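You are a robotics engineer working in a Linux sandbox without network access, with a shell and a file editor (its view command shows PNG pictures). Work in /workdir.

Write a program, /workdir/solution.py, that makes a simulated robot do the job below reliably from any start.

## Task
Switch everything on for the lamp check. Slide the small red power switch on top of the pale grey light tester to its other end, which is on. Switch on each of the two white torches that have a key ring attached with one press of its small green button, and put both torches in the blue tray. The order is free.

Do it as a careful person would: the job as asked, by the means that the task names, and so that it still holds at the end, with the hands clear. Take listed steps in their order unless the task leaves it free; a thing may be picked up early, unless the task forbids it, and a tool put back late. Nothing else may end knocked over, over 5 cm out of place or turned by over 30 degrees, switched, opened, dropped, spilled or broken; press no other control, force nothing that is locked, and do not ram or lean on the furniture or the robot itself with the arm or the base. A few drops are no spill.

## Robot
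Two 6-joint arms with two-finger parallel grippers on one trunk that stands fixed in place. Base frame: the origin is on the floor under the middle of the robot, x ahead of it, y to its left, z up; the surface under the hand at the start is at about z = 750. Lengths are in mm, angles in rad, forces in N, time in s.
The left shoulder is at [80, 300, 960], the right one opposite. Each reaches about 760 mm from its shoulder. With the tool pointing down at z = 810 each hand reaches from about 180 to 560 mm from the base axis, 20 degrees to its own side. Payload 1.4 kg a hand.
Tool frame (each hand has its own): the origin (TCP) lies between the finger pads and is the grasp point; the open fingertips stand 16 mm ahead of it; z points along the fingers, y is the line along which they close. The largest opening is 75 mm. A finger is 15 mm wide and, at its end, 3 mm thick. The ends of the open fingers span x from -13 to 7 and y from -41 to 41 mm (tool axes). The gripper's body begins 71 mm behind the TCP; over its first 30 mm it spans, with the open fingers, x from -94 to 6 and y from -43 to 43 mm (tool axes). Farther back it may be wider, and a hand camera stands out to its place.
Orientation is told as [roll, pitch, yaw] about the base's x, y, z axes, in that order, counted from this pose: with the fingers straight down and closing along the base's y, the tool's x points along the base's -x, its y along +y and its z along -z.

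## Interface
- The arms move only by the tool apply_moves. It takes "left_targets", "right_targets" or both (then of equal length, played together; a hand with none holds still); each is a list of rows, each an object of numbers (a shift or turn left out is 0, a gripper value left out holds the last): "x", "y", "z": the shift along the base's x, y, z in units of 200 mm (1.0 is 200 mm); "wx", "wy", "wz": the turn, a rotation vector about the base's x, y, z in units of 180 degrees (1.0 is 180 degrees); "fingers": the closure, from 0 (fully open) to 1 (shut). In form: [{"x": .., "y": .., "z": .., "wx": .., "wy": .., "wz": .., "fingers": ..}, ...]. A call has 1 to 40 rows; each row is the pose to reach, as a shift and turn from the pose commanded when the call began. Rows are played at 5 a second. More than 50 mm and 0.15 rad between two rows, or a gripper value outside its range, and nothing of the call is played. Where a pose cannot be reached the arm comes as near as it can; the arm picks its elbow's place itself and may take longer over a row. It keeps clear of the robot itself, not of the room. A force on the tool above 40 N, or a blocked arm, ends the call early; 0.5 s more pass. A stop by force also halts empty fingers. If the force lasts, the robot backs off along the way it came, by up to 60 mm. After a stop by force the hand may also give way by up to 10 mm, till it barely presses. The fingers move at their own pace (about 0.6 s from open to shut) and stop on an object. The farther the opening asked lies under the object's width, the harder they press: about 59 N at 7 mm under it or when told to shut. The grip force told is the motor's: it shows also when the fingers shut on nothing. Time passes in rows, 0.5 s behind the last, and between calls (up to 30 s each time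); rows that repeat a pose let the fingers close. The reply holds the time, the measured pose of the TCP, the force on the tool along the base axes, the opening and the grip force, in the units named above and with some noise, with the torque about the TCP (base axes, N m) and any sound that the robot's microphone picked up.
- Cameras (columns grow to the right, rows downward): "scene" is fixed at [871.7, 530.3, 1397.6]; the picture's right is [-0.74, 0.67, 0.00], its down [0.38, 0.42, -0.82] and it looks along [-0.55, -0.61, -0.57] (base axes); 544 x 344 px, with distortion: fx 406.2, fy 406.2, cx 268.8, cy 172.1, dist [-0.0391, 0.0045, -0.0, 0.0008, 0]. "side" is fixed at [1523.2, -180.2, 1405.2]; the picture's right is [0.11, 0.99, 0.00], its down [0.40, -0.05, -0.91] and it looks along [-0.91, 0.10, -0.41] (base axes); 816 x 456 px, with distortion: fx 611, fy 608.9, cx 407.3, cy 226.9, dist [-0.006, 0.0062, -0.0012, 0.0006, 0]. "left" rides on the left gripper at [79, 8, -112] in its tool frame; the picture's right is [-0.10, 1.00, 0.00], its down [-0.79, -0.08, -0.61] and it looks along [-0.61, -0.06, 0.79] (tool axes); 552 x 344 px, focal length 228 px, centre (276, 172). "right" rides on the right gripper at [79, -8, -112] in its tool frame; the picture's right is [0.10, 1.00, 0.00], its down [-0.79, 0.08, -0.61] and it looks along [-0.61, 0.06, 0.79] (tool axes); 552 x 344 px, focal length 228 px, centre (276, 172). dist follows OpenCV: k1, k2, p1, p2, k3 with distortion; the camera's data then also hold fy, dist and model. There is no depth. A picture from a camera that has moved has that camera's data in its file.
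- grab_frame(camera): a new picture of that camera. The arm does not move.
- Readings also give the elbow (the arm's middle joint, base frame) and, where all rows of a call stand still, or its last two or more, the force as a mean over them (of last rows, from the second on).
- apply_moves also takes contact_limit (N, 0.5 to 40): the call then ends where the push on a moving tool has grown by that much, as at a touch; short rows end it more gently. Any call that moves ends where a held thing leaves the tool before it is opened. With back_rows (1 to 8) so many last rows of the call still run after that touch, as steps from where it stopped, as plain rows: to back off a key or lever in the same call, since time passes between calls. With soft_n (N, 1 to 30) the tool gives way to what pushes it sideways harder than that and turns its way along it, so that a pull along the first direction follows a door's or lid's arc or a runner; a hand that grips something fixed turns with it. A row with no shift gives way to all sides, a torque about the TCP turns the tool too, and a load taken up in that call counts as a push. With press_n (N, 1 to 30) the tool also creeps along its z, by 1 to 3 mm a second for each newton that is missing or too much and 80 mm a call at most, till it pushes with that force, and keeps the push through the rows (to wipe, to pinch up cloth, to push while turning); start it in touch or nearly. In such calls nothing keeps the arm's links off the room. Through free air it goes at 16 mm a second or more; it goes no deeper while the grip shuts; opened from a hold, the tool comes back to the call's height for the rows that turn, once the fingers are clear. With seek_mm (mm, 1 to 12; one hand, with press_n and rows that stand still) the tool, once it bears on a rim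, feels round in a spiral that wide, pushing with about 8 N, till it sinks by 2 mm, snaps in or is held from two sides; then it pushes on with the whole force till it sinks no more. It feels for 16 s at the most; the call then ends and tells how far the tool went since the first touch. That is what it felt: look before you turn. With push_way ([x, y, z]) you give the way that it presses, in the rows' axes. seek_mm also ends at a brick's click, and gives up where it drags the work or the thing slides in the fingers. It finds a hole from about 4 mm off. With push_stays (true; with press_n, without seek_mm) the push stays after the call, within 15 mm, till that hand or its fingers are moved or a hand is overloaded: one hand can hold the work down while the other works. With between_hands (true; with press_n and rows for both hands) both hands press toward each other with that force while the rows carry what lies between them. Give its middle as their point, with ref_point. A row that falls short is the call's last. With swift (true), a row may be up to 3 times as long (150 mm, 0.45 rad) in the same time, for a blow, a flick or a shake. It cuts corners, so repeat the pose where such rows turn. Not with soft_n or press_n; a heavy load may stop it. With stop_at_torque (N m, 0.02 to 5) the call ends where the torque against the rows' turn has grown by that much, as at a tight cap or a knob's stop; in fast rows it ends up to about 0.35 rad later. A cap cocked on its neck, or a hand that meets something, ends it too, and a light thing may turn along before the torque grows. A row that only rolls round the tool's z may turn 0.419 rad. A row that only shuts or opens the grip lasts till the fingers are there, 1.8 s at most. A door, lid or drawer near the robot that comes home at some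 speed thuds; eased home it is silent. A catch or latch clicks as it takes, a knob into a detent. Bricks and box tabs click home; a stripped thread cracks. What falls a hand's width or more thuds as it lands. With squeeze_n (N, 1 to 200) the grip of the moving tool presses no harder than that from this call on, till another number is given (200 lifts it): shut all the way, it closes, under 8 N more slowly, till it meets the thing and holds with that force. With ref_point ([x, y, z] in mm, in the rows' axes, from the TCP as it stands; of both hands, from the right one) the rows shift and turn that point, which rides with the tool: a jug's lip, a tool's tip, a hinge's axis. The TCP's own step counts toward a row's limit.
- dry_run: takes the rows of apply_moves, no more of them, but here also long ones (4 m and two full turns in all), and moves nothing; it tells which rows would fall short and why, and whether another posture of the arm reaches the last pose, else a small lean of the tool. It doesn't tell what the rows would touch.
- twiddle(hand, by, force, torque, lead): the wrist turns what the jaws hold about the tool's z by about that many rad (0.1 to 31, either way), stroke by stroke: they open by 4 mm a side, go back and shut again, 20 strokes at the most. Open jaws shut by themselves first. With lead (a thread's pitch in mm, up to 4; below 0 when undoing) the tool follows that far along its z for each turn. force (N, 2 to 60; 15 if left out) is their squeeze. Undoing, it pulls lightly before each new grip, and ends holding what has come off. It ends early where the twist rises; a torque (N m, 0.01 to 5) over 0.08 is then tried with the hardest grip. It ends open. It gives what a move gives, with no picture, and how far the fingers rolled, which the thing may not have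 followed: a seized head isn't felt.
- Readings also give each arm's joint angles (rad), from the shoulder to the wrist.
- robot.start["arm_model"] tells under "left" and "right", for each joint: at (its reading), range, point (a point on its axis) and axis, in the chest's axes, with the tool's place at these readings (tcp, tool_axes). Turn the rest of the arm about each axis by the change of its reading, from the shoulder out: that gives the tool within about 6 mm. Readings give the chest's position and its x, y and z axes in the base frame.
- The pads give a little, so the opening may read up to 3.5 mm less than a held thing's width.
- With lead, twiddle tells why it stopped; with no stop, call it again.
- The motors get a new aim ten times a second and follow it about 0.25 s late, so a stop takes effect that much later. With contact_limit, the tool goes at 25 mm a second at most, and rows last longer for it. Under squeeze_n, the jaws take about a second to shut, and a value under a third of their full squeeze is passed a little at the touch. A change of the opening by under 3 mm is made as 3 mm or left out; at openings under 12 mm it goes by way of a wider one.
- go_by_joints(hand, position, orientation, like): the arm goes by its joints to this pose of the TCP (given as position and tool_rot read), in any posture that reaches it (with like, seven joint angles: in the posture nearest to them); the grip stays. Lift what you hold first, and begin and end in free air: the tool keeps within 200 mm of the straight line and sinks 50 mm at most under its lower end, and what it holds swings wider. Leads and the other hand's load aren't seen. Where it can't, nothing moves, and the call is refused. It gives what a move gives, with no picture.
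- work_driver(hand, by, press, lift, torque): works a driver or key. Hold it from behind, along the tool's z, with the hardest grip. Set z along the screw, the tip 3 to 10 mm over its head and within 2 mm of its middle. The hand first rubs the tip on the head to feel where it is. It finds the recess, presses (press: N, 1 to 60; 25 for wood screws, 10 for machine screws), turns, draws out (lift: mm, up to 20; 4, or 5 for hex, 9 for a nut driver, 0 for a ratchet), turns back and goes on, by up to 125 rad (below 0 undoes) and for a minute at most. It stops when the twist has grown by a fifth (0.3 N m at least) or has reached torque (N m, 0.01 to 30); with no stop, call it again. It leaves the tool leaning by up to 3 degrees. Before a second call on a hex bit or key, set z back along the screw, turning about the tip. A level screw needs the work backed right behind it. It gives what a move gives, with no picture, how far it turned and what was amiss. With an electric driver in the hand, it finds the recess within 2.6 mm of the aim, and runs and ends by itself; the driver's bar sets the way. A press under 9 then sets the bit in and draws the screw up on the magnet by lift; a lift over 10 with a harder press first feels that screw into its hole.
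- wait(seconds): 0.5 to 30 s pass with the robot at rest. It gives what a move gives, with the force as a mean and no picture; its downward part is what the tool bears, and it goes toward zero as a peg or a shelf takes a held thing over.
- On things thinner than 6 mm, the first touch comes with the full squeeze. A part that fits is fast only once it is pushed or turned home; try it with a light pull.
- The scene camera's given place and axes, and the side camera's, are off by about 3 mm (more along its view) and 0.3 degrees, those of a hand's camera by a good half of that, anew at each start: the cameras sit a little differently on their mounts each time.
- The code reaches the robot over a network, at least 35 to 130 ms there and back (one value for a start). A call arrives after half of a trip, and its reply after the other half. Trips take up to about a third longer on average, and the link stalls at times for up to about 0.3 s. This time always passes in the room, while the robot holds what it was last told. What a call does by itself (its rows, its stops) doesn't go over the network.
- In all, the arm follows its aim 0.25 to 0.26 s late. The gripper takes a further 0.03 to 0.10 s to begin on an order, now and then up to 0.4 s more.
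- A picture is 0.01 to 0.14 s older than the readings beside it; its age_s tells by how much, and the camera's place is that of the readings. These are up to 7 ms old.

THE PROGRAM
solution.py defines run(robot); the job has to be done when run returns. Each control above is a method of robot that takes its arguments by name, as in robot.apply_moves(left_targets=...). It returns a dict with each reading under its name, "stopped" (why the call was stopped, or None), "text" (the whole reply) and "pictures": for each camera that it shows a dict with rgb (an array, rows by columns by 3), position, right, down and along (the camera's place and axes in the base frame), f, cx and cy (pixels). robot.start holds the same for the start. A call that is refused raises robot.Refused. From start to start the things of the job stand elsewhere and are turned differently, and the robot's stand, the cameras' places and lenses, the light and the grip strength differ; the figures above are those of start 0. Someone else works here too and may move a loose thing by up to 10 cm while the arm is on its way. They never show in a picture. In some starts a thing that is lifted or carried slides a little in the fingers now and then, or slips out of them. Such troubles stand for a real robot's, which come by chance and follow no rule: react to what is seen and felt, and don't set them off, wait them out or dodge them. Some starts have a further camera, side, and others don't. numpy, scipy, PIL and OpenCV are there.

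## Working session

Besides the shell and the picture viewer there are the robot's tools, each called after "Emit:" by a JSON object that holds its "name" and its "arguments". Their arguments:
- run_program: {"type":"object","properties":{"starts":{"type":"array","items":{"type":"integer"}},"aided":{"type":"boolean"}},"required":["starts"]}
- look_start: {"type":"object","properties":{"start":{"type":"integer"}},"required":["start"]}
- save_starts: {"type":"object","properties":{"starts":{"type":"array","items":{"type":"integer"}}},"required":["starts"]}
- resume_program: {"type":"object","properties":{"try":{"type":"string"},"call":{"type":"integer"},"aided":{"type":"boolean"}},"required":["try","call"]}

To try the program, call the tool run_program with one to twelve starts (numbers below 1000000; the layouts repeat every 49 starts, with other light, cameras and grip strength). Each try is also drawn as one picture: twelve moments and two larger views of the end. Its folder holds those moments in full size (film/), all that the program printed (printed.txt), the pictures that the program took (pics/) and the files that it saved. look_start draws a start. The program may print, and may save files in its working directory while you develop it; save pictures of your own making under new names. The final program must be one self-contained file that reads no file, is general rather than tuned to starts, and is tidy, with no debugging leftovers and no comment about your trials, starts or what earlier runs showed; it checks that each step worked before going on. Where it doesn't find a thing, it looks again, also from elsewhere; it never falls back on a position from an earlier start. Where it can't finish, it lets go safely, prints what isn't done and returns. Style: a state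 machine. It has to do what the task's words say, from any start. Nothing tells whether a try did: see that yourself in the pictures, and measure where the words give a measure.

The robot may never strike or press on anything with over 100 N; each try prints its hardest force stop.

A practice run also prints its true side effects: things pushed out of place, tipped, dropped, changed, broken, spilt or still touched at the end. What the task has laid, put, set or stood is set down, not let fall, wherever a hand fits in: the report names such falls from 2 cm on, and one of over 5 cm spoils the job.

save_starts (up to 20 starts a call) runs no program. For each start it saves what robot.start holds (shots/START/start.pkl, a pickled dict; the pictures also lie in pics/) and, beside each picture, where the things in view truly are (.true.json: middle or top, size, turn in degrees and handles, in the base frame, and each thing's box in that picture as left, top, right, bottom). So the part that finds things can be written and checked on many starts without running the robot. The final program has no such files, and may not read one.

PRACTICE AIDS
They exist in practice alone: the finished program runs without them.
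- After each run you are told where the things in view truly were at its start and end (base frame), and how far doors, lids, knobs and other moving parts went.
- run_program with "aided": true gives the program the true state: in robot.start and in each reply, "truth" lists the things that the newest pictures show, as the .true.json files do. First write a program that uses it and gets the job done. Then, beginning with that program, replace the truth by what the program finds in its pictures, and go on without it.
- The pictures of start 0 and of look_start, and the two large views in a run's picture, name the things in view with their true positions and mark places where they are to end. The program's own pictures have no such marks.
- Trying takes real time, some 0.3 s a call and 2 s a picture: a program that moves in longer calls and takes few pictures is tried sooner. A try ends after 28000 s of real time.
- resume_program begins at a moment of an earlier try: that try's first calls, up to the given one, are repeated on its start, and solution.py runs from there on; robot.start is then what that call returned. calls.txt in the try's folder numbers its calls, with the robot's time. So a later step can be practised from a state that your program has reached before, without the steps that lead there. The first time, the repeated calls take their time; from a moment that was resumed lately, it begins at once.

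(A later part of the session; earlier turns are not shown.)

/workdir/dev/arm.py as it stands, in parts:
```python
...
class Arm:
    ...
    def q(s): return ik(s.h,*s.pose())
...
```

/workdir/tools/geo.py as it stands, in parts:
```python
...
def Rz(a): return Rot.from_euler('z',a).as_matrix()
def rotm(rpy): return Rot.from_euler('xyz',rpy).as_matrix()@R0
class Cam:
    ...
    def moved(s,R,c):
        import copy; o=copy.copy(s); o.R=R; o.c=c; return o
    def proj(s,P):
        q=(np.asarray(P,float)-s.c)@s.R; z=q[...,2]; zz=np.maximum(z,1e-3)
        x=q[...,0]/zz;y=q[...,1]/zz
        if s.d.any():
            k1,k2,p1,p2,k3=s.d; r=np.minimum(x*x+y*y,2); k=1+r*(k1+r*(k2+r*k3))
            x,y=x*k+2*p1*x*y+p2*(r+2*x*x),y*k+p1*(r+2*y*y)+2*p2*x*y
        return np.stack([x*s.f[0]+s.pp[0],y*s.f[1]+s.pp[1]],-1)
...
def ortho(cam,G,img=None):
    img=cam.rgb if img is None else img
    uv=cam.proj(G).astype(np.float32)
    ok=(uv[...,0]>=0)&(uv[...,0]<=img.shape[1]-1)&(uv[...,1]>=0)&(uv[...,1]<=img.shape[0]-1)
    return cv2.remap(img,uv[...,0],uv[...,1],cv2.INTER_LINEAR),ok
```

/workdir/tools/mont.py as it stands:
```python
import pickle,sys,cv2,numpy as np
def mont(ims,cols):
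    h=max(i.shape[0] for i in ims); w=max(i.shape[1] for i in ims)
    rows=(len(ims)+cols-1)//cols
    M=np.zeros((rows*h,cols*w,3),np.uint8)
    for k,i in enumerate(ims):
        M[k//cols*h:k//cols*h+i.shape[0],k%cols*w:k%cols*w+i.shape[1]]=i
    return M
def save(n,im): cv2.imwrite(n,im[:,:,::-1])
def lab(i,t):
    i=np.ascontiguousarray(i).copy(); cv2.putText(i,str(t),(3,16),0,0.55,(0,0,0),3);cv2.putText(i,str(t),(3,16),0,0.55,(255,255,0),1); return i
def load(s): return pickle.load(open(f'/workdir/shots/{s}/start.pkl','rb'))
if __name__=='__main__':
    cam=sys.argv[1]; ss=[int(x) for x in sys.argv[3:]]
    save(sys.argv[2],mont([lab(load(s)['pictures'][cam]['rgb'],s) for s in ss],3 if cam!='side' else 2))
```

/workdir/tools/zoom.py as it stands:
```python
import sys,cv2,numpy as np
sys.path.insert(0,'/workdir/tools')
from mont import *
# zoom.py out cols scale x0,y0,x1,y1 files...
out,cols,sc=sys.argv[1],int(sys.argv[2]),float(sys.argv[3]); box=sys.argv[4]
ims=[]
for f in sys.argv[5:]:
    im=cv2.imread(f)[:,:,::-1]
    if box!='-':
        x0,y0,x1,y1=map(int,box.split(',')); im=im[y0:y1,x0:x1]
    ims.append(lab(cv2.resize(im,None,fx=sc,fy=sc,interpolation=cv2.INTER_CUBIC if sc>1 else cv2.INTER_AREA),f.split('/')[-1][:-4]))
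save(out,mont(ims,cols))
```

Emit:
{"name": "run_program", "arguments": {"starts": [28]}}

```text
start 28: the program ran to its end; ended at 59 s after 59 calls; force stops 0; side effects: none; picture: runs/006_start28/film.png
truly, at the start (base frame, mm): tester power slider middle [547.0, 171.0, 817.0], slid to 0.0 (shut 0.0, open 10.0); torch middle [389.0, -4.0, 762.0], turned -103.0 degrees; blue parts tray middle [493.0, -180.0, 770.0], turned 168.0 degrees; torch middle [515.0, 30.0, 762.0], turned 88.0 degrees; light tester middle [490.0, 200.0, 781.0], turned -90.0 degrees; press lever middle [639.0, 462.0, 1002.0], turned to -0.0 degrees (shut 0.0, open 100.0); press ram middle [690.0, 420.0, 910.0], slid to -0.0 (shut 0.0, open 52.0); mating upper half middle [670.0, 88.0, 757.0], turned 41.0 degrees; screw jar middle [560.0, 610.0, 780.0], turned 90.0 degrees; torch middle [640.0, 570.0, 762.0], turned 159.0 degrees; light module middle [681.0, -70.0, 755.0], turned -96.0 degrees; hair tie middle [767.0, -412.0, 811.0], turned 90.0 degrees; steel parts dish middle [400.0, 670.0, 767.0], turned 90.0 degrees; light module middle [720.0, -109.0, 755.0], turned -80.0 degrees; tuck box lid middle [770.0, -420.0, 804.0], turned to -0.0 degrees (shut 0.0, open 150.0); lower shell middle [685.0, 49.0, 757.0], turned 71.0 degrees
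truly, at the end (base frame, mm): tester power slider middle [547.0, 171.0, 817.0], slid to 0.0 (shut 0.0, open 10.0); torch middle [389.0, -4.0, 762.0], turned -103.0 degrees; blue parts tray middle [493.0, -180.0, 770.0], turned 168.0 degrees; torch middle [515.0, 30.0, 762.0], turned 88.0 degrees; light tester middle [490.0, 200.0, 781.0], turned -90.0 degrees; mating upper half middle [670.0, 88.0, 757.0], turned 41.0 degrees; lower shell middle [685.0, 49.0, 757.0], turned 71.0 degrees; press ram middle [690.0, 420.0, 910.0], slid to -0.0 (shut 0.0, open 52.0); light module middle [684.0, -11.0, 757.0], turned -131.0 degrees; press lever middle [639.0, 462.0, 1002.0], turned to -0.0 degrees (shut 0.0, open 100.0); mating upper half middle [730.0, 43.0, 757.0], turned -166.0 degrees; mating upper half middle [749.0, 85.0, 755.0], turned 161.0 degrees; light module middle [681.0, -70.0, 755.0], turned -96.0 degrees; mating upper half middle [741.0, 13.0, 759.0], turned 112.0 degrees; light module middle [716.0, -27.0, 757.0], turned -106.0 degrees; mating upper half middle [785.0, 78.0, 775.0], turned 119.0 degrees
truly, parts that move: tester power slider slides from 0 (shut) to 10 (open) mm: 0 at the start, 0 to 0 on the way, 0 at the end; press lever turns from 0 (shut) to 100 (open) degrees: -0 at the start, -0 to -0 on the way, -0 at the end; press ram slides from 0 (shut) to 52 (open) mm: -0 at the start, -0 to -0 on the way, -0 at the end; tuck box lid turns from 0 (shut) to 150 (open) degrees: -0 at the start, -0 to -0 on the way, -0 at the end
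[ -0. -11.   9.  -3.  -3.   2.] [-1. -0. -1. -0. -5.  3.]
   settle [ 0.3 -0.9  0. ] [-0.29  0.   -0.17] [ -1. -10.   8.  -4.   3.  -2.] [ 0. -1.  2.  1.  5. -3.]
   settle [-1.1  0.7  0.1] [0.4  0.29 0.17] [-2. -9. -9.  3. -2.  1.] [ 1. -1.  2. -7. -6.  4.]
   settle [-2.6 -0.6 -1.5] [-0.29  0.29 -0.11] [-2.  9.  2. -2.  2. -4.] [  1.   2. -11.   6.   6.  -1.]
[0, 2, 0]
   settle [-2.2 -0.8 -1.8] [ 0.11  0.29 -0.  ] [-3.  2.  6. -3.  1. -3.] [ 3. -2. -6.  3. -1.  3.]
   settle [-1.2  0.1  0.5] [ 0.11  0.29 -0.  ] [-4. 11.  6.  2.  1. -6.] [ 1.  0.  1. -6. -1.  1.]
   settle [ 1.5 -0.9  0. ] [-0.11 -0.4  -0.  ] [-5. 10.  6. -3.  1. -7.] [ 1.  1. -0.  7.  0.  1.]
   settle [1.  0.3 2.6] [ 0.   -0.23  0.  ] [-4.  4.  3.  0.  2. -6.] [-1.  5.  3. -4. -1. -1.]
   settle [-0.5  0.7 -1.2] [ 0.   -0.23  0.  ] [ -3. -14.   4.  -7.   3.  -5.] [ -1.   3. -11.  11.  -1.  -1.]
   settle [-1.8  0.6 -0.9] [0.   0.52 0.  ] [ -2. -11.   7.  -2.   1.  -4.] [-1. -3. -0. -5.  2. -1.]
[-1, 0, 0]
   settle [-1.2  0.4 -2.4] [ 0.29  0.17 -0.  ] [-1.  4.  4. -4.  4. -1.] [ 1. -4. -4.  4. -4.  1.]
   settle [-0.4 -0.2  0.1] [-0.17  0.4   0.12] [-2. 15.  1.  4.  3. -6.] [-1. -4.  6. -8.  5.  1.]
[0, 0, 2]
   settle [-0.3 -0.1 -2. ] [0.  0.4 0. ] [ 0.  9. -6.  3. -2.  0.] [-0. -9.  6. -3.  2. -0.]
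   settle [-1.5  0.9 -1.9] [ 0.4   0.17 -0.12] [-1. 13. -1.  1. -2.  1.] [ 1. -2. -6.  3. -6. -1.]
   settle [-0.9  0.5 -0.1] [-0.23  0.23  0.12] [-0. 13.  9. -3.  3.  2.] [-3.  0. -2. -1.  5. -1.]
   settle [ 0.6 -0.4  0.4] [ 0.29 -0.29  0.  ] [-0. 11. 10.  2. -2. -1.] [ 3.  2. -1.  2. -6.  3.]
   settle [0.2 0.  0. ] [-0.29  0.   -0.11] [ -1. -11.  10.  -5.   3.  -1.] [-2.  0. -0.  1.  5. -4.]
[0, -3, -1]
   settle [0.9 0.3 0.8] [-0.12 -0.29 -0.29] [ 1. -3.  1. -3. -1.  6.] [-1.  3. -1.  3.  1. -6.]
   settle [0.1 0.2 0.1] [-0.11 -0.11  0.11] [  2. -13.  10.  -7.  -2.   5.] [-1.  2. -3.  3.  1.  1.]
[0, 0, 10]
   settle [-3.5  1.7 -7.4] [0.06 0.92 0.17] [ 3. 15. 10. -9. -3.  0.] [ -3. -15. -10.   9.   3.  -0.]
   settle [0.  0.  0.7] [0.4 0.  0. ] [ 1. 15.  7. -4. -1. -2.] [ 3. -0.  3. -5. -7.  3.]
   settle [-1.3 -0.3 -1.1] [-0.17  0.11  0.  ] [-3. 14. -0. -1.  5. -5.] [ 0.  1. -7.  5.  3.  0.]
   settle [-0.7  0.8 -0.6] [0.11 0.   0.  ] [-2. 13. 12. -7. -6. -4.] [-1.  1. -5.  3. -2. -1.]
   settle [ 0.2 -0.4  1. ] [-0.11  0.11 -0.11] [ -2. -10.   7.  -1.   6.  -2.] [ 0. -1.  5. -6.  2. -2.]
   settle [-1.6  1.3 -2.4] [0.52 0.12 0.17] [-3. -9.  1. -2.  0.  1.] [ 1. -2. -8.  6. -8.  4.]
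```

```bash
cd /workdir; head -18 runs/006_start28/printed.txt; python3 tools/zoom.py v/a.png 3 1.8 130,60,430,290 $(ls runs/006_start28/pics/*left.png | tail -6)
```

```text
   settle [ 2.8 -0.3  5. ] [-0.29 -0.8  -0.12] [  1. -13.  -2.   0.  -1.   3.] [-1. 13.  2. -0.  1. -3.]
   settle [-2.9  0.5 -1.4] [ 0.23  0.29 -0.12] [  1. -15.   4.  -3.  -5.   5.] [  2.   2. -11.   3.  -3.  -0.]
   settle [-2.  -0.1 -0.7] [-0.11  0.4   0.11] [ -3. -15.  11.  -2.   4.   3.] [-0. -1. -4. -2.  4.  2.]
   settle [ 1.8  1.4 -1.3] [ 0.29 -0.17  0.06] [-1. -9.  6.  1. -2. -4.] [-2. -6.  5.  3. -6. -1.]
   settle [-2.5 -0.5 -2. ] [-0.11  0.52  0.  ] [ 2. 15. -3. -4.  4.  4.] [ 1. -4. -4. -0.  4.  1.]
   settle [ 0.2 -0.2  0.2] [ 0.4   0.11 -0.  ] [-1. 18.  0.  3. -2.  1.] [ 3. -4.  7. -7. -6.  3.]
75 74.9
60 59.8
45 45.1
30 30.1
15 15.0
0 0.0
[2, 0, 0]
   settle [0.4 0.3 2. ] [ 0.11 -0.4   0.11] [-0. -9.  5. -3.  4. -2.] [ 0.  9. -5.  3. -4.  2.]
   settle [-0.7 -0.4 -0.1] [-0.17  0.12 -0.34] [ -1. -11.   9.  -4.   5.   0.] [ 1.  0. -2. -0.  3. -5.]
   settle [-0.1  0.9 -0.2] [0.29 0.   0.23] [ -0. -11.   9.  -3.  -3.   2.] [-1. -0. -1. -0. -5.  3.]
   settle [ 0.3 -0.9  0. ] [-0.29  0.   -0.17] [ -1. -10.   8.  -4.   3.  -2.] [ 0. -1.  2.  1.  5. -3.]
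   settle [-1.1  0.7  0.1] [0.4  0.29 0.17] [-2. -9. -9.  3. -2.  1.] [ 1. -1.  2. -7. -6.  4.]
```

View /workdir/v/a.png

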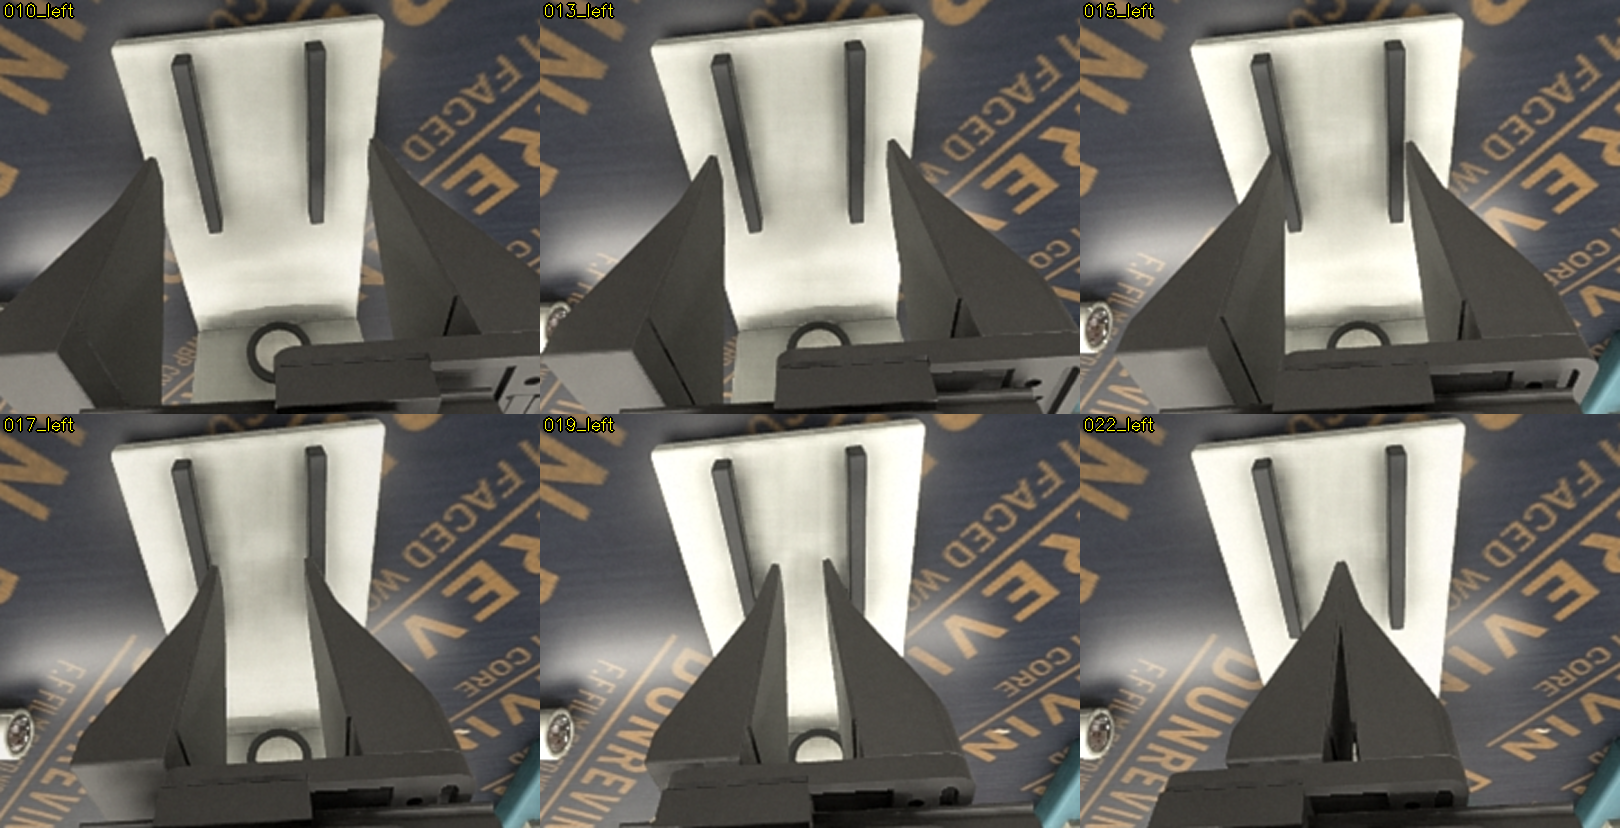

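```bash
cd /workdir; cat > /tmp/m.py <<'E'
import sys; sys.path.insert(0,'/workdir/tools')
from reg import *
from scipy.ndimage import map_coordinates
np.set_printoptions(suppress=True,linewidth=170)
out,S=pickle.load(open('/workdir/tools/orbit.pkl','rb'))
cams=[c for h,c in out if h=='right']
c0=S[0]@np.array([376,-88,762.])+S[1]; 
XS=np.array([-31.5,-30,-27,-23,-18,-12,-6,0,4,8,11,14,18,24,31.5])
YL=np.array([3,7,11.5,14.3,15.7,16,16,15.5,14.6,12.8,12.6,13.4,14.5,14.9,15])
YR=np.array([1,-5,-10.5,-13,-15,-15.8,-16,-15.2,-14,-11.5,-9.3,-9.3,-10.2,-10.6,-10.6])
B=np.array([1,5,8.5,10.5,12,12.5,12.5,12,11.5,11,11,11.4,12.3,12.7,12.8])
YC=np.full(len(XS),2.3)
n=len(XS)
T=np.linspace(0,2*np.pi,48,endpoint=False)
def rings(x):
    yl,yr,b,yc=x[:n],x[n:2*n],x[2*n:3*n],x[3*n:4*n]
    xs=np.linspace(-31.5,31.5,64); 
    yl,yr,b,yc=[np.interp(xs,XS,a)[:,None] for a in (yl,yr,b,yc)]
    cs=np.cos(T)[None]
    y=yc+np.where(cs>0,yl-yc,yc-yr)*cs; z=b*np.sin(T)[None]
    P=np.stack([np.broadcast_to(xs[:,None],y.shape),y,z],-1)
    A=Rot.from_euler('xyz',[math.radians(-10),x[-1]/30,math.radians(140)+x[-2]/30]).as_matrix()
    return P@A.T+c0+x[-5:-2]
def outline(cam,P):
    uv=cam.proj(P); k=4
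    o=np.floor(uv.reshape(-1,2).min(0))-2; q=((uv-o)*k)
    m=np.zeros((int(q[...,1].max())+10,int(q[...,0].max())+10),np.uint8)
    for i in range(len(P)-1): cv2.fillConvexPoly(m,cv2.convexHull((q[i:i+2].reshape(-1,2)*16).astype(np.int32)),1,shift=4)
    d=cv2.distanceTransform(m,cv2.DIST_L2,5); g=cv2.GaussianBlur(m.astype(np.float32),(0,0),5)
    qi=q.round().astype(int); on=d[qi[...,1],qi[...,0]]<1.5
    gy,gx=np.gradient(g); N=-np.stack([gx[qi[...,1],qi[...,0]],gy[qi[...,1],qi[...,0]]],-1)[on]
    return on,N/np.linalg.norm(N,axis=1,keepdims=True),uv[on]
x0=np.r_[YL,YR,B,YC,(Rz(math.radians(140))@[-1.3,1,0.5]),0,0]; x=x0.copy()
for it in range(5):
    P=rings(x); obs=[]
    for cam in cams:
        on,N,uv=outline(cam,P)
        g=cv2.GaussianBlur(cam.rgb[...,1:].astype(np.float32).mean(2),(0,0),0.6)
        t=np.arange(-4,4.01,0.25); s=uv[:,None]+N[:,None]*t[None,:,None]
        pr=map_coordinates(g,[s[...,1],s[...,0]],order=1); d=pr[:,:-4]-pr[:,4:]; k=d.argmax(1)
        good=(d.max(1)>15)&(k>0)&(k<d.shape[1]-1)&(uv[:,1]>4)
        obs.append((on,N,uv+N*t[2:-2][k][:,None],good))
    def f(x):
        P=rings(x); r=[((cam.proj(P[on])-e)*N).sum(1)[good] for cam,(on,N,e,good) in zip(cams,obs)]
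        return np.r_[np.concatenate(r),(x-x0)[:4*n]*0.7,3*np.diff(x[3*n:4*n]),20*(x[2*n+n-1]-(x[n-1]-x[2*n-1])/2),10*(x[5]+x[n+5])]
    r=least_squares(f,x,loss='soft_l1',f_scale=0.4,max_nfev=6); x=r.x
    print(np.median(abs(r.fun)),len(r.fun))
print(np.c_[XS,x[:4*n].reshape(4,-1).T].round(1)); print(x[-5:],Rz(math.radians(-140))@x[-5:-2])
ims=[]
P=rings(x)
for cam in cams[::2]:
    on,N,uv=outline(cam,P); c=cam.proj(c0).round()
    im=cv2.resize(cv2.getRectSubPix(cam.rgb,(131,131),tuple(c)),None,fx=2,fy=2,interpolation=cv2.INTER_CUBIC)
    for u in uv: im[tuple(np.clip(((u-c+65.5)*2-0.5).round().astype(int)[::-1],0,261))]=(255,0,0)
    ims.append(im)
save('/workdir/v/a.png',mont(ims,6))
# local position of button and dot
A=Rot.from_euler('xyz',[math.radians(-10),x[-1]/30,math.radians(140)+x[-2]/30]).as_matrix()
for p in ([5.86,-10.38,3.73],[-20.8,8.1,8.4]): print(A.T@(Rz(math.radians(140))@p-x[-5:-2]))
E
time python3 /tmp/m.py
```

```text
0.2546639949682569 7435
0.24260708734524278 7398
0.248036340452576 7396
0.2469485547334099 7331
0.24820848901007214 7341
[[-31.5   3.2  -1.2   3.7   0.8]
 [-30.    8.5  -7.1   5.5   0.7]
 [-27.   12.4 -10.9   8.1   0.6]
 [-23.   15.1 -13.7  10.4   0.7]
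 [-18.   16.3 -15.5  12.7   2.2]
 [-12.   16.4 -16.4  14.2   3.3]
 [ -6.   16.4 -16.3  14.4   3.4]
 [  0.   16.  -15.4  13.4   3.3]
 [  4.   15.4 -14.1  11.1   3.1]
 [  8.   13.  -12.7   8.3   3.1]
 [ 11.   12.7  -8.8  10.7   2.6]
 [ 14.   13.7  -9.8  11.6   2.4]
 [ 18.   14.7 -10.7  12.5   2.3]
 [ 24.   15.  -11.   13.    2.3]
 [ 31.5  15.2 -11.2  13.2   2.3]]
[ 0.50268878 -2.01198387  0.19851383  0.09640227 -1.31120079] [-1.67836025  1.21814694  0.19851383]
[  7.64818885 -12.00148058   1.13355791]
[-18.72284145   5.27005562  10.09668784]
real	0m5.140s
user	0m8.930s
sys	0m0.160s
```

View /workdir/v/a.png

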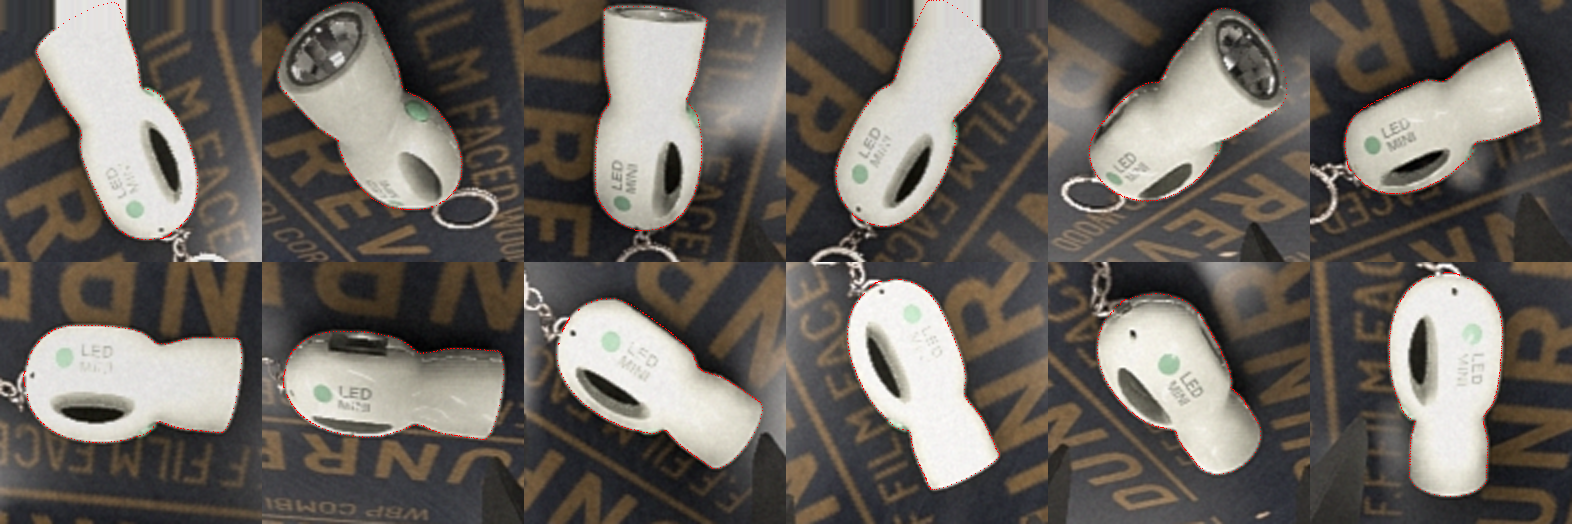

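```bash
cd /workdir; cat > /tmp/m.py <<'E'
import sys; sys.path.insert(0,'/workdir/tools')
from reg import *
from scipy.ndimage import map_coordinates
np.set_printoptions(suppress=True,linewidth=170)
log=pickle.load(open('/workdir/runs/006_start28/log.pkl','rb'))
V=[]
for n,k,o in log:
    if 'left_position' in o: last=o
    if n=='grab_frame' and k['camera']=='left':
        p=dict(o['pictures']['left']); p['cx']-=.5;p['cy']-=.5
        c=Cam(p); R=rotm(last['left_tool_rot']); t=np.array(last['left_position'])
        V.append((last['left_width'],c.moved(R.T@c.R,R.T@(c.c-t))))
print(np.mean([c.c for w,c in V],0),np.mean([c.R for w,c in V],0).T.round(4))
for h in ('left','right'):
    A=[];B=[]
    for s in range(30):
        d=load(s); c=Cam(d['pictures'][h]); R=rotm(d[h+'_tool_rot']); t=np.array(d[h+'_position']); A.append(R.T@(c.c-t));B.append((R.T@c.R).T)
    print(h,np.mean(A,0).round(2),np.std(A,0).round(2),np.mean(B,0).round(4),{load(s)['pictures'][h]['f'] for s in range(30)})
# rectified: rows = angle about tool y, cols = (y-yc)/rho
ang=np.radians(np.arange(28,56,0.1)); tt=np.arange(-0.75,0.65,0.002)
ims=[]
for w,c in V:
    P=np.stack(np.broadcast_arrays(-np.sin(ang)[:,None],tt[None,:],np.cos(ang)[:,None]),-1)*100+c.c
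    o,_=ortho(c,P); ims.append(o)
def cross(p,i,step):
    # walk from dark interior i until half level
    lo=np.median(p[max(i-2,0):i+3]); j=i
    while 5<j<len(p)-8 and p[j]<lo+45: j+=step
    hi=p[j+4*step:j+8*step:step].mean() if 10<j<len(p)-10 else 0
    if hi<lo+90: return np.nan
    mid=(lo+hi)/2; j-=3*step
    while p[j]<mid: j+=step
    return j-step*(p[j]-mid)/(p[j]-p[j-step]+1e-6)
for a in np.arange(30,50,0.75):
    r=int(round((a-28)/0.1)); res=[]
    for sg in (-1,1):
        I=[];O=[]
        for (w,c),im in zip(V,ims):
            g=im[r].astype(float).mean(1)
            rho=np.interp(a,[30,35,50],[143,125,90])
            i=int(((sg*(w/2+1.2+(a-30)*0.4)-c.c[1])/rho+0.75)/0.002)
            I.append(cross(g,i,-sg) if w>5 else np.nan); O.append(cross(g,i,sg))
        for E in (I,O):
            E=np.array(E)*0.002-0.75; W=np.array([sg*w/2 for w,c in V]); k=~np.isnan(E)
            if k.sum()<2: res.append(' '*26); continue
            m,b0=np.polyfit(W[k],E[k],1); rho=1/m; c=V[0][1].c
            res.append(f'{k.sum()} x{c[0]-rho*np.sin(np.radians(a)):6.1f} y{sg*(b0*rho+c[1]):5.1f} z{c[2]+rho*np.cos(np.radians(a)):6.1f}   ')
    print(a,'|'.join(res))
save('/workdir/v/a.png',mont([(255*(i/255.)**0.6).astype(np.uint8) for i in ims],2))
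E
python3 /tmp/m.py
```

```text
[  78.40270213    6.57742175 -111.74609161] [[-0.097   0.9953  0.0007]
 [-0.7866 -0.0763 -0.6128]
 [-0.6098 -0.06    0.7903]]
left [  78.74    7.7  -111.85] [0.8  0.97 0.18] [[-0.0969  0.9953 -0.0003]
 [-0.7869 -0.0768 -0.6122]
 [-0.6094 -0.0591  0.7907]] {227.7}
right [  78.97   -7.58 -112.22] [0.35 0.36 0.16] [[ 0.098   0.9952  0.    ]
 [-0.7869  0.0775 -0.6122]
 [-0.6092  0.06    0.7907]] {227.7}
30.0                           |                          |                          |                          
30.75 4 x   4.4 y  1.5 z  13.0   |4 x   7.2 y  5.2 z   8.3   |3 x   4.6 y -1.3 z  12.7   |3 x -18.5 y  9.9 z  51.5   
31.5 4 x   2.3 y  1.5 z  12.9   |4 x   7.7 y  5.2 z   4.0   |3 x   2.2 y -1.3 z  13.0   |3 x -11.4 y  8.1 z  35.2   
32.25 4 x  -0.2 y  1.6 z  13.1   |5 x  -2.3 y 11.2 z  16.5   |3 x  -0.4 y -1.2 z  13.5   |4 x   7.3 y  3.1 z   1.4   
33.0 4 x  -2.4 y  1.5 z  13.1   |5 x  -0.5 y 10.6 z  10.2   |3 x  -3.0 y -1.2 z  14.0   |4 x   1.1 y  6.5 z   7.6   
33.75 4 x  -5.2 y  1.7 z  13.8   |4 x   2.6 y  9.6 z   2.1   |3 x  -4.8 y -1.2 z  13.1   |4 x   1.9 y  6.5 z   3.1   
34.5 4 x  -6.4 y  1.6 z  12.0   |4 x   3.5 y  9.4 z  -2.5   |3 x  -6.0 y -1.2 z  11.4   |4 x   2.5 y  6.8 z  -1.0   
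35.25 4 x  -7.5 y  1.5 z  10.1   |4 x   4.9 y  9.1 z  -7.3   |3 x  -8.0 y -1.1 z  10.9   |4 x   3.5 y  6.9 z  -5.4   
36.0 3 x  -8.6 y  1.5 z   8.4   |4 x   5.9 y  8.9 z -11.6   |3 x -10.0 y -0.9 z  10.3   |4 x   4.6 y  7.1 z  -9.8   
36.75 3 x -10.2 y  1.6 z   7.2   |3 x  10.1 y  8.0 z -20.0   |3 x -12.1 y -0.8 z   9.7   |3 x  10.9 y  7.0 z -21.1   
37.5 4 x -11.2 y  1.4 z   5.3   |2 x   3.7 y 11.0 z -14.1   |4 x -15.1 y -0.6 z  10.5   |3 x  10.9 y  7.5 z -23.5   
38.25 4 x -12.8 y  1.5 z   4.3   |2 x   5.0 y 11.4 z -18.4   |5 x -17.1 y -0.6 z   9.7   |3 x  10.2 y  8.1 z -24.9   
39.0 5 x -14.4 y  0.2 z   3.1   |2 x   4.1 y 12.8 z -19.7   |5 x -17.1 y -0.8 z   6.4   |3 x  10.4 y  8.9 z -27.5   
39.75 4 x -15.9 y  1.5 z   2.0   |5 x   2.7 y 15.7 z -20.5   |5 x -16.7 y -1.0 z   2.9   |4 x   9.3 y 10.0 z -28.4   
40.5 4 x -18.3 y  1.8 z   1.8   |5 x   7.7 y 13.0 z -28.7   |4 x -18.9 y -0.8 z   2.4   |2 x  14.6 y 10.3 z -36.7   
41.25 4 x -19.8 y  1.8 z   0.5   |6 x   7.6 y 13.9 z -30.8   |4 x -25.8 y  0.3 z   7.4   |5 x   8.3 y 11.9 z -31.6   
42.0 5 x -19.7 y  1.6 z  -2.5   |6 x   7.8 y 14.7 z -33.1   |3 x -21.5 y -0.7 z  -0.5   |4 x   8.6 y 12.7 z -33.9   
42.75 4 x -20.5 y  1.6 z  -4.5   |6 x   7.7 y 15.8 z -35.0   |3 x -20.5 y -0.9 z  -4.5   |3 x   9.1 y 13.6 z -36.5   
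43.5 4 x -21.4 y  1.6 z  -6.3   |6 x   7.8 y 16.5 z -37.0   |3 x -23.6 y -0.5 z  -4.0   |3 x   9.4 y 14.3 z -38.8   
44.25 5 x -23.2 y  1.8 z  -7.2   |5 x   8.2 y 16.8 z -39.4   |3 x -23.1 y -0.6 z  -7.3   |3 x   9.2 y 15.0 z -40.5   
45.0 4 x -24.1 y  1.8 z  -9.0   |6 x   7.5 y 18.2 z -40.6   |3 x -25.6 y -0.5 z  -7.5   |                          
45.75 4 x -25.6 y  2.0 z -10.2   |4 x   8.7 y 18.4 z -43.6   |3 x -26.0 y -0.4 z  -9.8   |                          
46.5 4 x -26.9 y  2.1 z -11.5   |3 x   7.5 y 19.9 z -44.2   |3 x -27.4 y -0.4 z -11.1   |                          
47.25 4 x -28.2 y  2.1 z -13.0   |2 x   2.5 y 23.4 z -41.3   |4 x -67.4 y  4.7 z  23.3   |                          
48.0 4 x -29.5 y  2.2 z -14.4   |                          |3 x -30.5 y -0.1 z -13.4   |                          
48.75 5 x -59.5 y  8.4 z   9.4   |                          |3 x -34.4 y  0.3 z -12.6   |                          
49.5 5 x -65.6 y  9.4 z  11.4   |                          |4 x -46.0 y  2.0 z  -5.3   |                          
```

View /workdir/v/a.png

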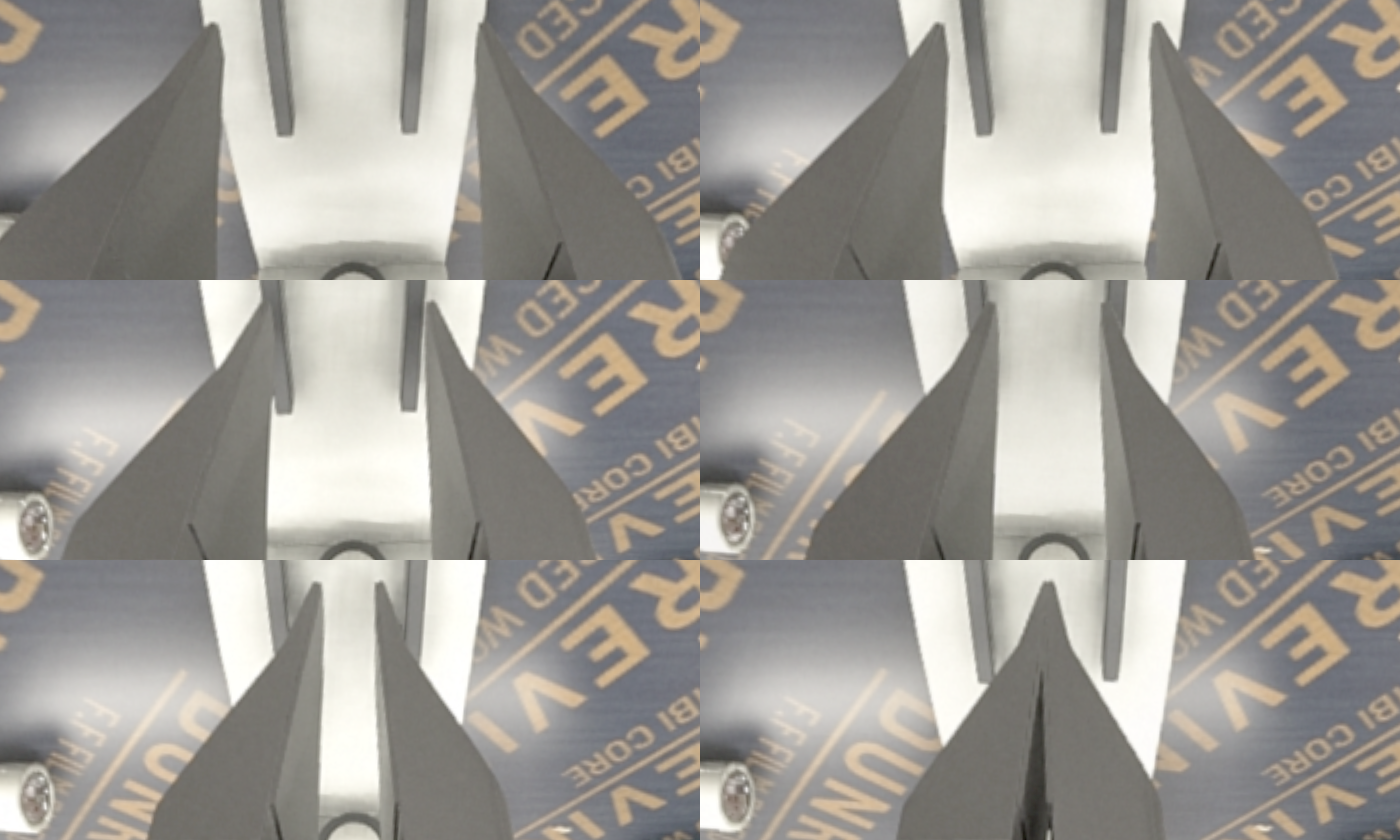

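```bash
cd /workdir; cat > /tmp/m.py <<'E'
import sys; sys.path.insert(0,'/workdir/tools')
from reg import *
np.set_printoptions(suppress=True,linewidth=170)
for run,h in (('006_start28','left'),('005_start5','right'),('005_start5','left')):
  log=pickle.load(open(f'/workdir/runs/{run}/log.pkl','rb'))
  A=[]
  for n,k,o in log:
    if 'left_position' in o: last=o
    if n=='start' or n=='grab_frame' and k['camera']==h:
        c=Cam(o['pictures'][h]); R=rotm(last[h+'_tool_rot']); t=np.array(last[h+'_position'])
        A.append(R.T@(c.c-t))
  print(run,h,np.array(A).round(1)[:7].tolist())
ims=[]
for s in range(12):
    d=load(s)
    for h in ('left','right'):
        c=Cam(d['pictures'][h]); R=rotm(d[h+'_tool_rot']); t=np.array(d[h+'_position']); 
        im=(255*(c.rgb[125:185,195:360]/255.)**0.6).astype(np.uint8)
        im=cv2.resize(im,None,fx=3,fy=3,interpolation=cv2.INTER_CUBIC)
        for u,v in (((214.4,147.5),(337.2,137.5)) if h=='left' else ((551-214.4,147.5),(551-337.2,137.5))): cv2.circle(im,(int((u-194.5)*3),int((v-124.5)*3)),2,(255,0,0),-1)
        ims.append(lab(im,f'{s} {(R.T@(c.c-t)).round(1)} {d[h+"_width"]}'))
save('/workdir/v/a.png',mont(ims,4))
E
python3 /tmp/m.py
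```

```text
006_start28 left [[78.6, 6.1, -111.5], [78.6, 6.5, -111.7], [78.6, 6.6, -111.7], [78.4, 6.6, -111.8], [78.4, 6.6, -111.7], [78.3, 6.6, -111.8], [78.1, 6.5, -111.8]]
005_start5 right [[78.6, -6.9, -112.0], [79.1, -7.7, -112.2], [79.2, -7.4, -112.0], [79.4, -7.6, -112.4], [79.2, -7.1, -112.3], [79.0, -7.4, -112.2], [79.0, -7.4, -112.4]]
005_start5 left [[77.9, 6.8, -111.6], [77.6, 6.8, -112.3], [78.0, 6.9, -111.6], [77.8, 7.5, -112.9], [77.5, 8.2, -111.5], [78.6, 8.0, -109.1], [77.3, 9.2, -114.7]]
```

View /workdir/v/a.png

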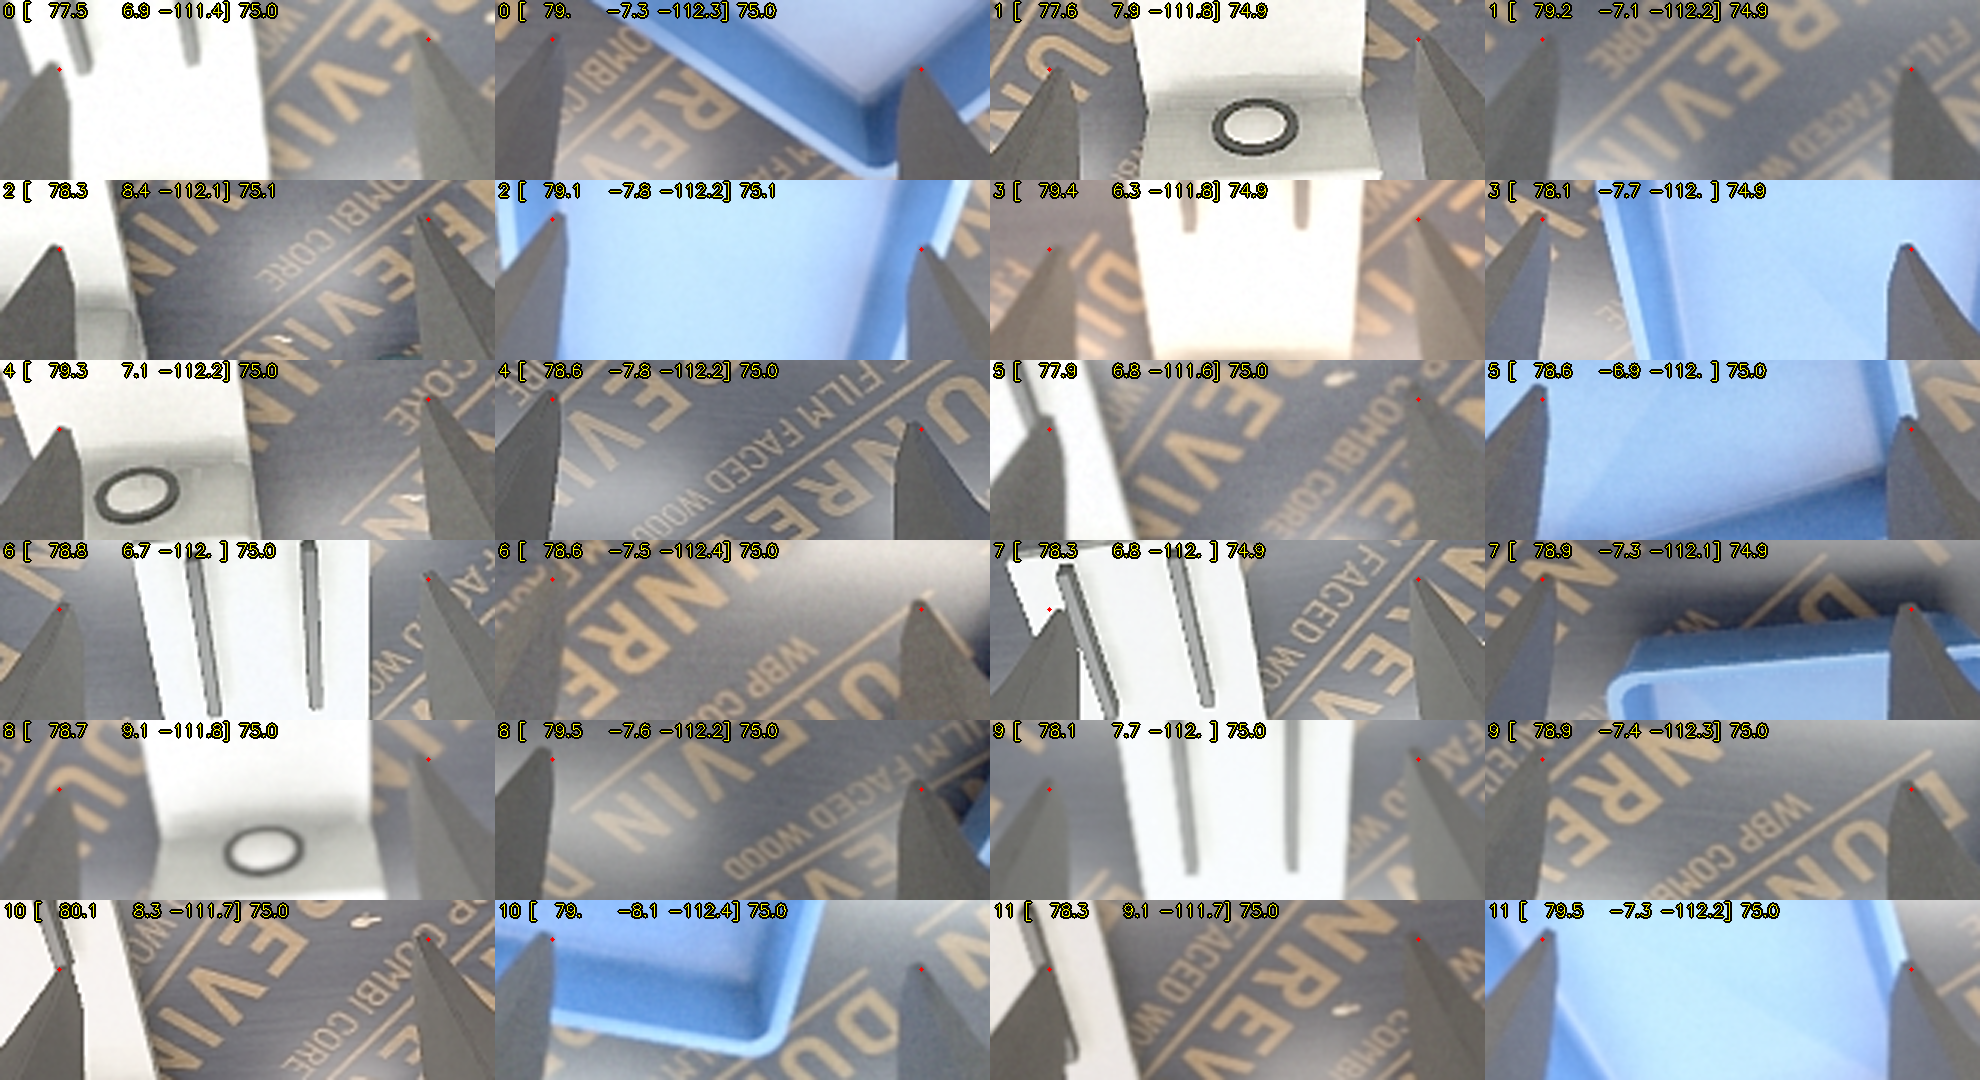

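```bash
cd /workdir; cat > /tmp/m.py <<'E'
import sys; sys.path.insert(0,'/workdir/tools')
from reg import *
from scipy.ndimage import map_coordinates
np.set_printoptions(suppress=True,linewidth=170)
INNER=np.array([(4.5,0.1,13),(-5,0.2,13.3),(-12.5,0.4,6),(-20,0.45,-2),(-27,0.85,-11.3),(-33,1.1,-18)])
OUTER=np.array([(5.5,3.3,10),(4.5,4.8,6),(4,6.5,1),(4,7.7,-4),(5.3,8.2,-10.7),(7.5,9.8,-21.6),(8,12,-29),(8.6,15.7,-39.5)])
def mount(h):
    s=1 if h=='left' else -1
    return Cam(dict(position=[79,8*s,-112],right=[-0.0975*s,0.9952,0],down=[-0.7869,-0.077*s,-0.6122],along=[-0.6093,-0.0597*s,0.7907],f=227.7,cx=275.5,cy=171.5))
def pts(cam,I,O):
    P=[];N=[]
    for sg in (-1,1):
        for E,out in ((I,-1),(O,1)):
            E=(E+[0,37.5,0])*[1,sg,1]
            for a,b in zip(E,E[1:]):
                d=cam.proj(b)-cam.proj(a); n=np.array([d[1],-d[0]])/np.linalg.norm(d); n*=np.sign(n[0])*sg*out
                for t in (0.125,0.375,0.625,0.875): P.append(a+(b-a)*t);N.append(n)
    return np.array(P),np.array(N)
TS=np.arange(-12,12.01,0.25)
def prof(rgb,uv,N):
    a=cv2.GaussianBlur(np.sqrt(rgb.astype(np.float32)),(0,0),0.7)
    s=(uv[:,None]+N[:,None]*TS[None,:,None]).astype(np.float32)
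    c=cv2.remap(a,s[...,0],s[...,1],cv2.INTER_LINEAR)
    g=np.linalg.norm(np.roll(c,-3,1)-np.roll(c,3,1),axis=2); g[:,:3]=0;g[:,-3:]=0
    inside=np.maximum.reduce([np.roll(g,k,1) for k in (12,16,20)])
    e=np.clip(g-inside,0,None)
    return e/(e.max(1,keepdims=True)+0.5)
def fit(cam,P,N,E):
    uv=cam.proj(P); J=np.stack([((cam.moved(cam.R,cam.c+e).proj(P)-uv)*N).sum(1) for e in np.eye(3)],1)
    best=np.zeros(3)
    for r,st in ((5,0.5),(0.8,0.1)):
        a=np.arange(-r,r+.01,st); D=best+np.stack(np.meshgrid(a,a,a),-1).reshape(-1,3)
        k=((D@J.T-TS[0])/0.25).clip(0,len(TS)-1.01); i=k.astype(int); fr=k-i; ar=np.arange(len(P))
        sc=(E[ar,i]*(1-fr)+E[ar,i+1]*fr).mean(1)-0.0005*(D**2).sum(1); best=D[sc.argmax()]
    return best,sc.max(),J
data=[(s,h,load(s)['pictures'][h]['rgb']) for s in range(30) for h in ('left','right')]
I,O=INNER.copy(),OUTER.copy()
for it in range(5):
    Ds=[];Al=[]
    for s,h,rgb in data:
        cam=mount(h); P,N=pts(cam,I,O); E=prof(rgb,cam.proj(P),N); d,sc,J=fit(cam,P,N,E); Ds.append(np.r_[d,sc])
        Jy=((cam.proj(P+np.sign(P[:,1:2])*[0,1,0])-cam.proj(P))*N).sum(1)
        off=np.arange(-1.5,1.51,0.1)
        Al.append(np.array([np.interp(J[i]@d+off*Jy[i],TS,E[i]) for i in range(len(P))]))
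    Ds=np.array(Ds); A=np.mean(Al,0); A=A[:len(A)//2]+A[len(A)//2:]; o=off[A.argmax(1)]
    m=np.median(Ds[:,:3],0)
    print(it,'med',m,'mean',Ds.mean(0).round(2),'std',Ds.std(0).round(2),'res',abs(o).max().round(1))
    k=0
    for E in (I,O):
        n=len(E)-1; M=np.zeros((4*n,n+1))
        for j in range(n):
            for q,t in enumerate((0.125,0.375,0.625,0.875)): M[4*j+q,j]=1-t;M[4*j+q,j+1]=t
        E[:,1]+=np.linalg.lstsq(M,o[k:k+4*n],rcond=None)[0]; k+=4*n
        E-=Ds[:,:3].mean(0)*[1,0,1]
print(I.round(1).tolist(),O.round(1).tolist())
print(Ds[:24].round(1).tolist())
for run,h in (('005_start5','right'),('004_start5','right'),('005_start5','left')):
    log=pickle.load(open(f'/workdir/runs/{run}/log.pkl','rb')); cam=mount(h); P,N=pts(cam,I,O)
    Es=[prof(o['pictures'][h]['rgb'],cam.proj(P),N) for n,k,o in log if n=='grab_frame' and k['camera']==h]
    F=np.array([fit(cam,P,N,E)[0] for E in Es]); print(run,h,F.mean(0).round(2),F.std(0).round(2),fit(cam,P,N,np.mean(Es,0))[:2])
E
python3 /tmp/m.py
```

```text
0 med [ 0.05  0.05 -1.6 ] mean [ 0.08  0.02 -1.64  0.66] std [1.45 1.22 1.59 0.07] res 0.7
1 med [-0.1  0.1 -0. ] mean [-0.02  0.03  0.03  0.71] std [1.45 1.21 1.64 0.08] res 0.1
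2 med [-0.05  0.05 -0.1 ] mean [-0.    0.02 -0.04  0.71] std [1.45 1.21 1.63 0.08] res 0.1
3 med [-0.1   0.1  -0.05] mean [-0.    0.03 -0.01  0.71] std [1.46 1.21 1.64 0.08] res 0.1
4 med [-0.1   0.05 -0.  ] mean [-0.    0.03 -0.01  0.71] std [1.46 1.21 1.63 0.08] res 0.1
[[4.4, -0.1, 14.7], [-5.1, 0.0, 15.0], [-12.6, 0.3, 7.7], [-20.1, 0.5, -0.3], [-27.1, 0.8, -9.6], [-33.1, 1.2, -16.3]] [[5.4, 4.0, 11.7], [4.4, 5.5, 7.7], [3.9, 6.8, 2.7], [3.9, 7.7, -2.3], [5.2, 7.8, -9.0], [7.4, 9.4, -19.9], [7.9, 12.0, -27.3], [8.5, 15.7, -37.8]]
[[-1.2, 1.3, 1.4, 0.6], [0.9, 0.5, -0.7, 0.7], [1.0, -2.1, 0.2, 0.6], [1.6, -0.5, -0.6, 0.7], [0.1, 0.8, 0.3, 0.8], [-0.4, -0.7, 1.5, 0.8], [1.5, -1.2, -0.6, 0.6], [0.1, 1.1, 0.4, 0.8], [0.5, -0.8, 0.7, 0.7], [0.5, 1.2, -1.5, 0.8], [-2.1, -0.0, 0.5, 0.6], [-1.6, 1.2, -0.0, 0.8], [0.3, -0.9, -1.0, 0.6], [0.1, 0.2, -1.8, 0.6], [2.7, -1.4, -2.5, 0.7], [1.4, -0.0, -1.6, 0.7], [2.0, 0.7, -1.5, 0.6], [-2.0, 2.0, 2.5, 0.7], [-0.7, 0.1, -0.3, 0.6], [-0.9, 1.2, 0.6, 0.7], [2.3, -0.1, -2.7, 0.7], [-1.2, 1.6, 2.4, 0.7], [-0.0, 0.5, 0.7, 0.7], [0.7, -0.0, -2.0, 0.7]]
005_start5 right [-1.61  1.26 -0.37] [0.13 0.05 0.29] (array([-1.6,  1.3, -0.4]), np.float64(0.6102299082856876))
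004_start5 right [-1.37  1.27 -0.5 ] [0.05 0.12 0.16] (array([-1.5,  1.3, -0.4]), np.float64(0.5097998149750725))
005_start5 left [-1.96  0.11 -0.35] [0.09 0.09 0.27] (array([-2. ,  0.1, -0.2]), np.float64(0.5781121847426763))
```

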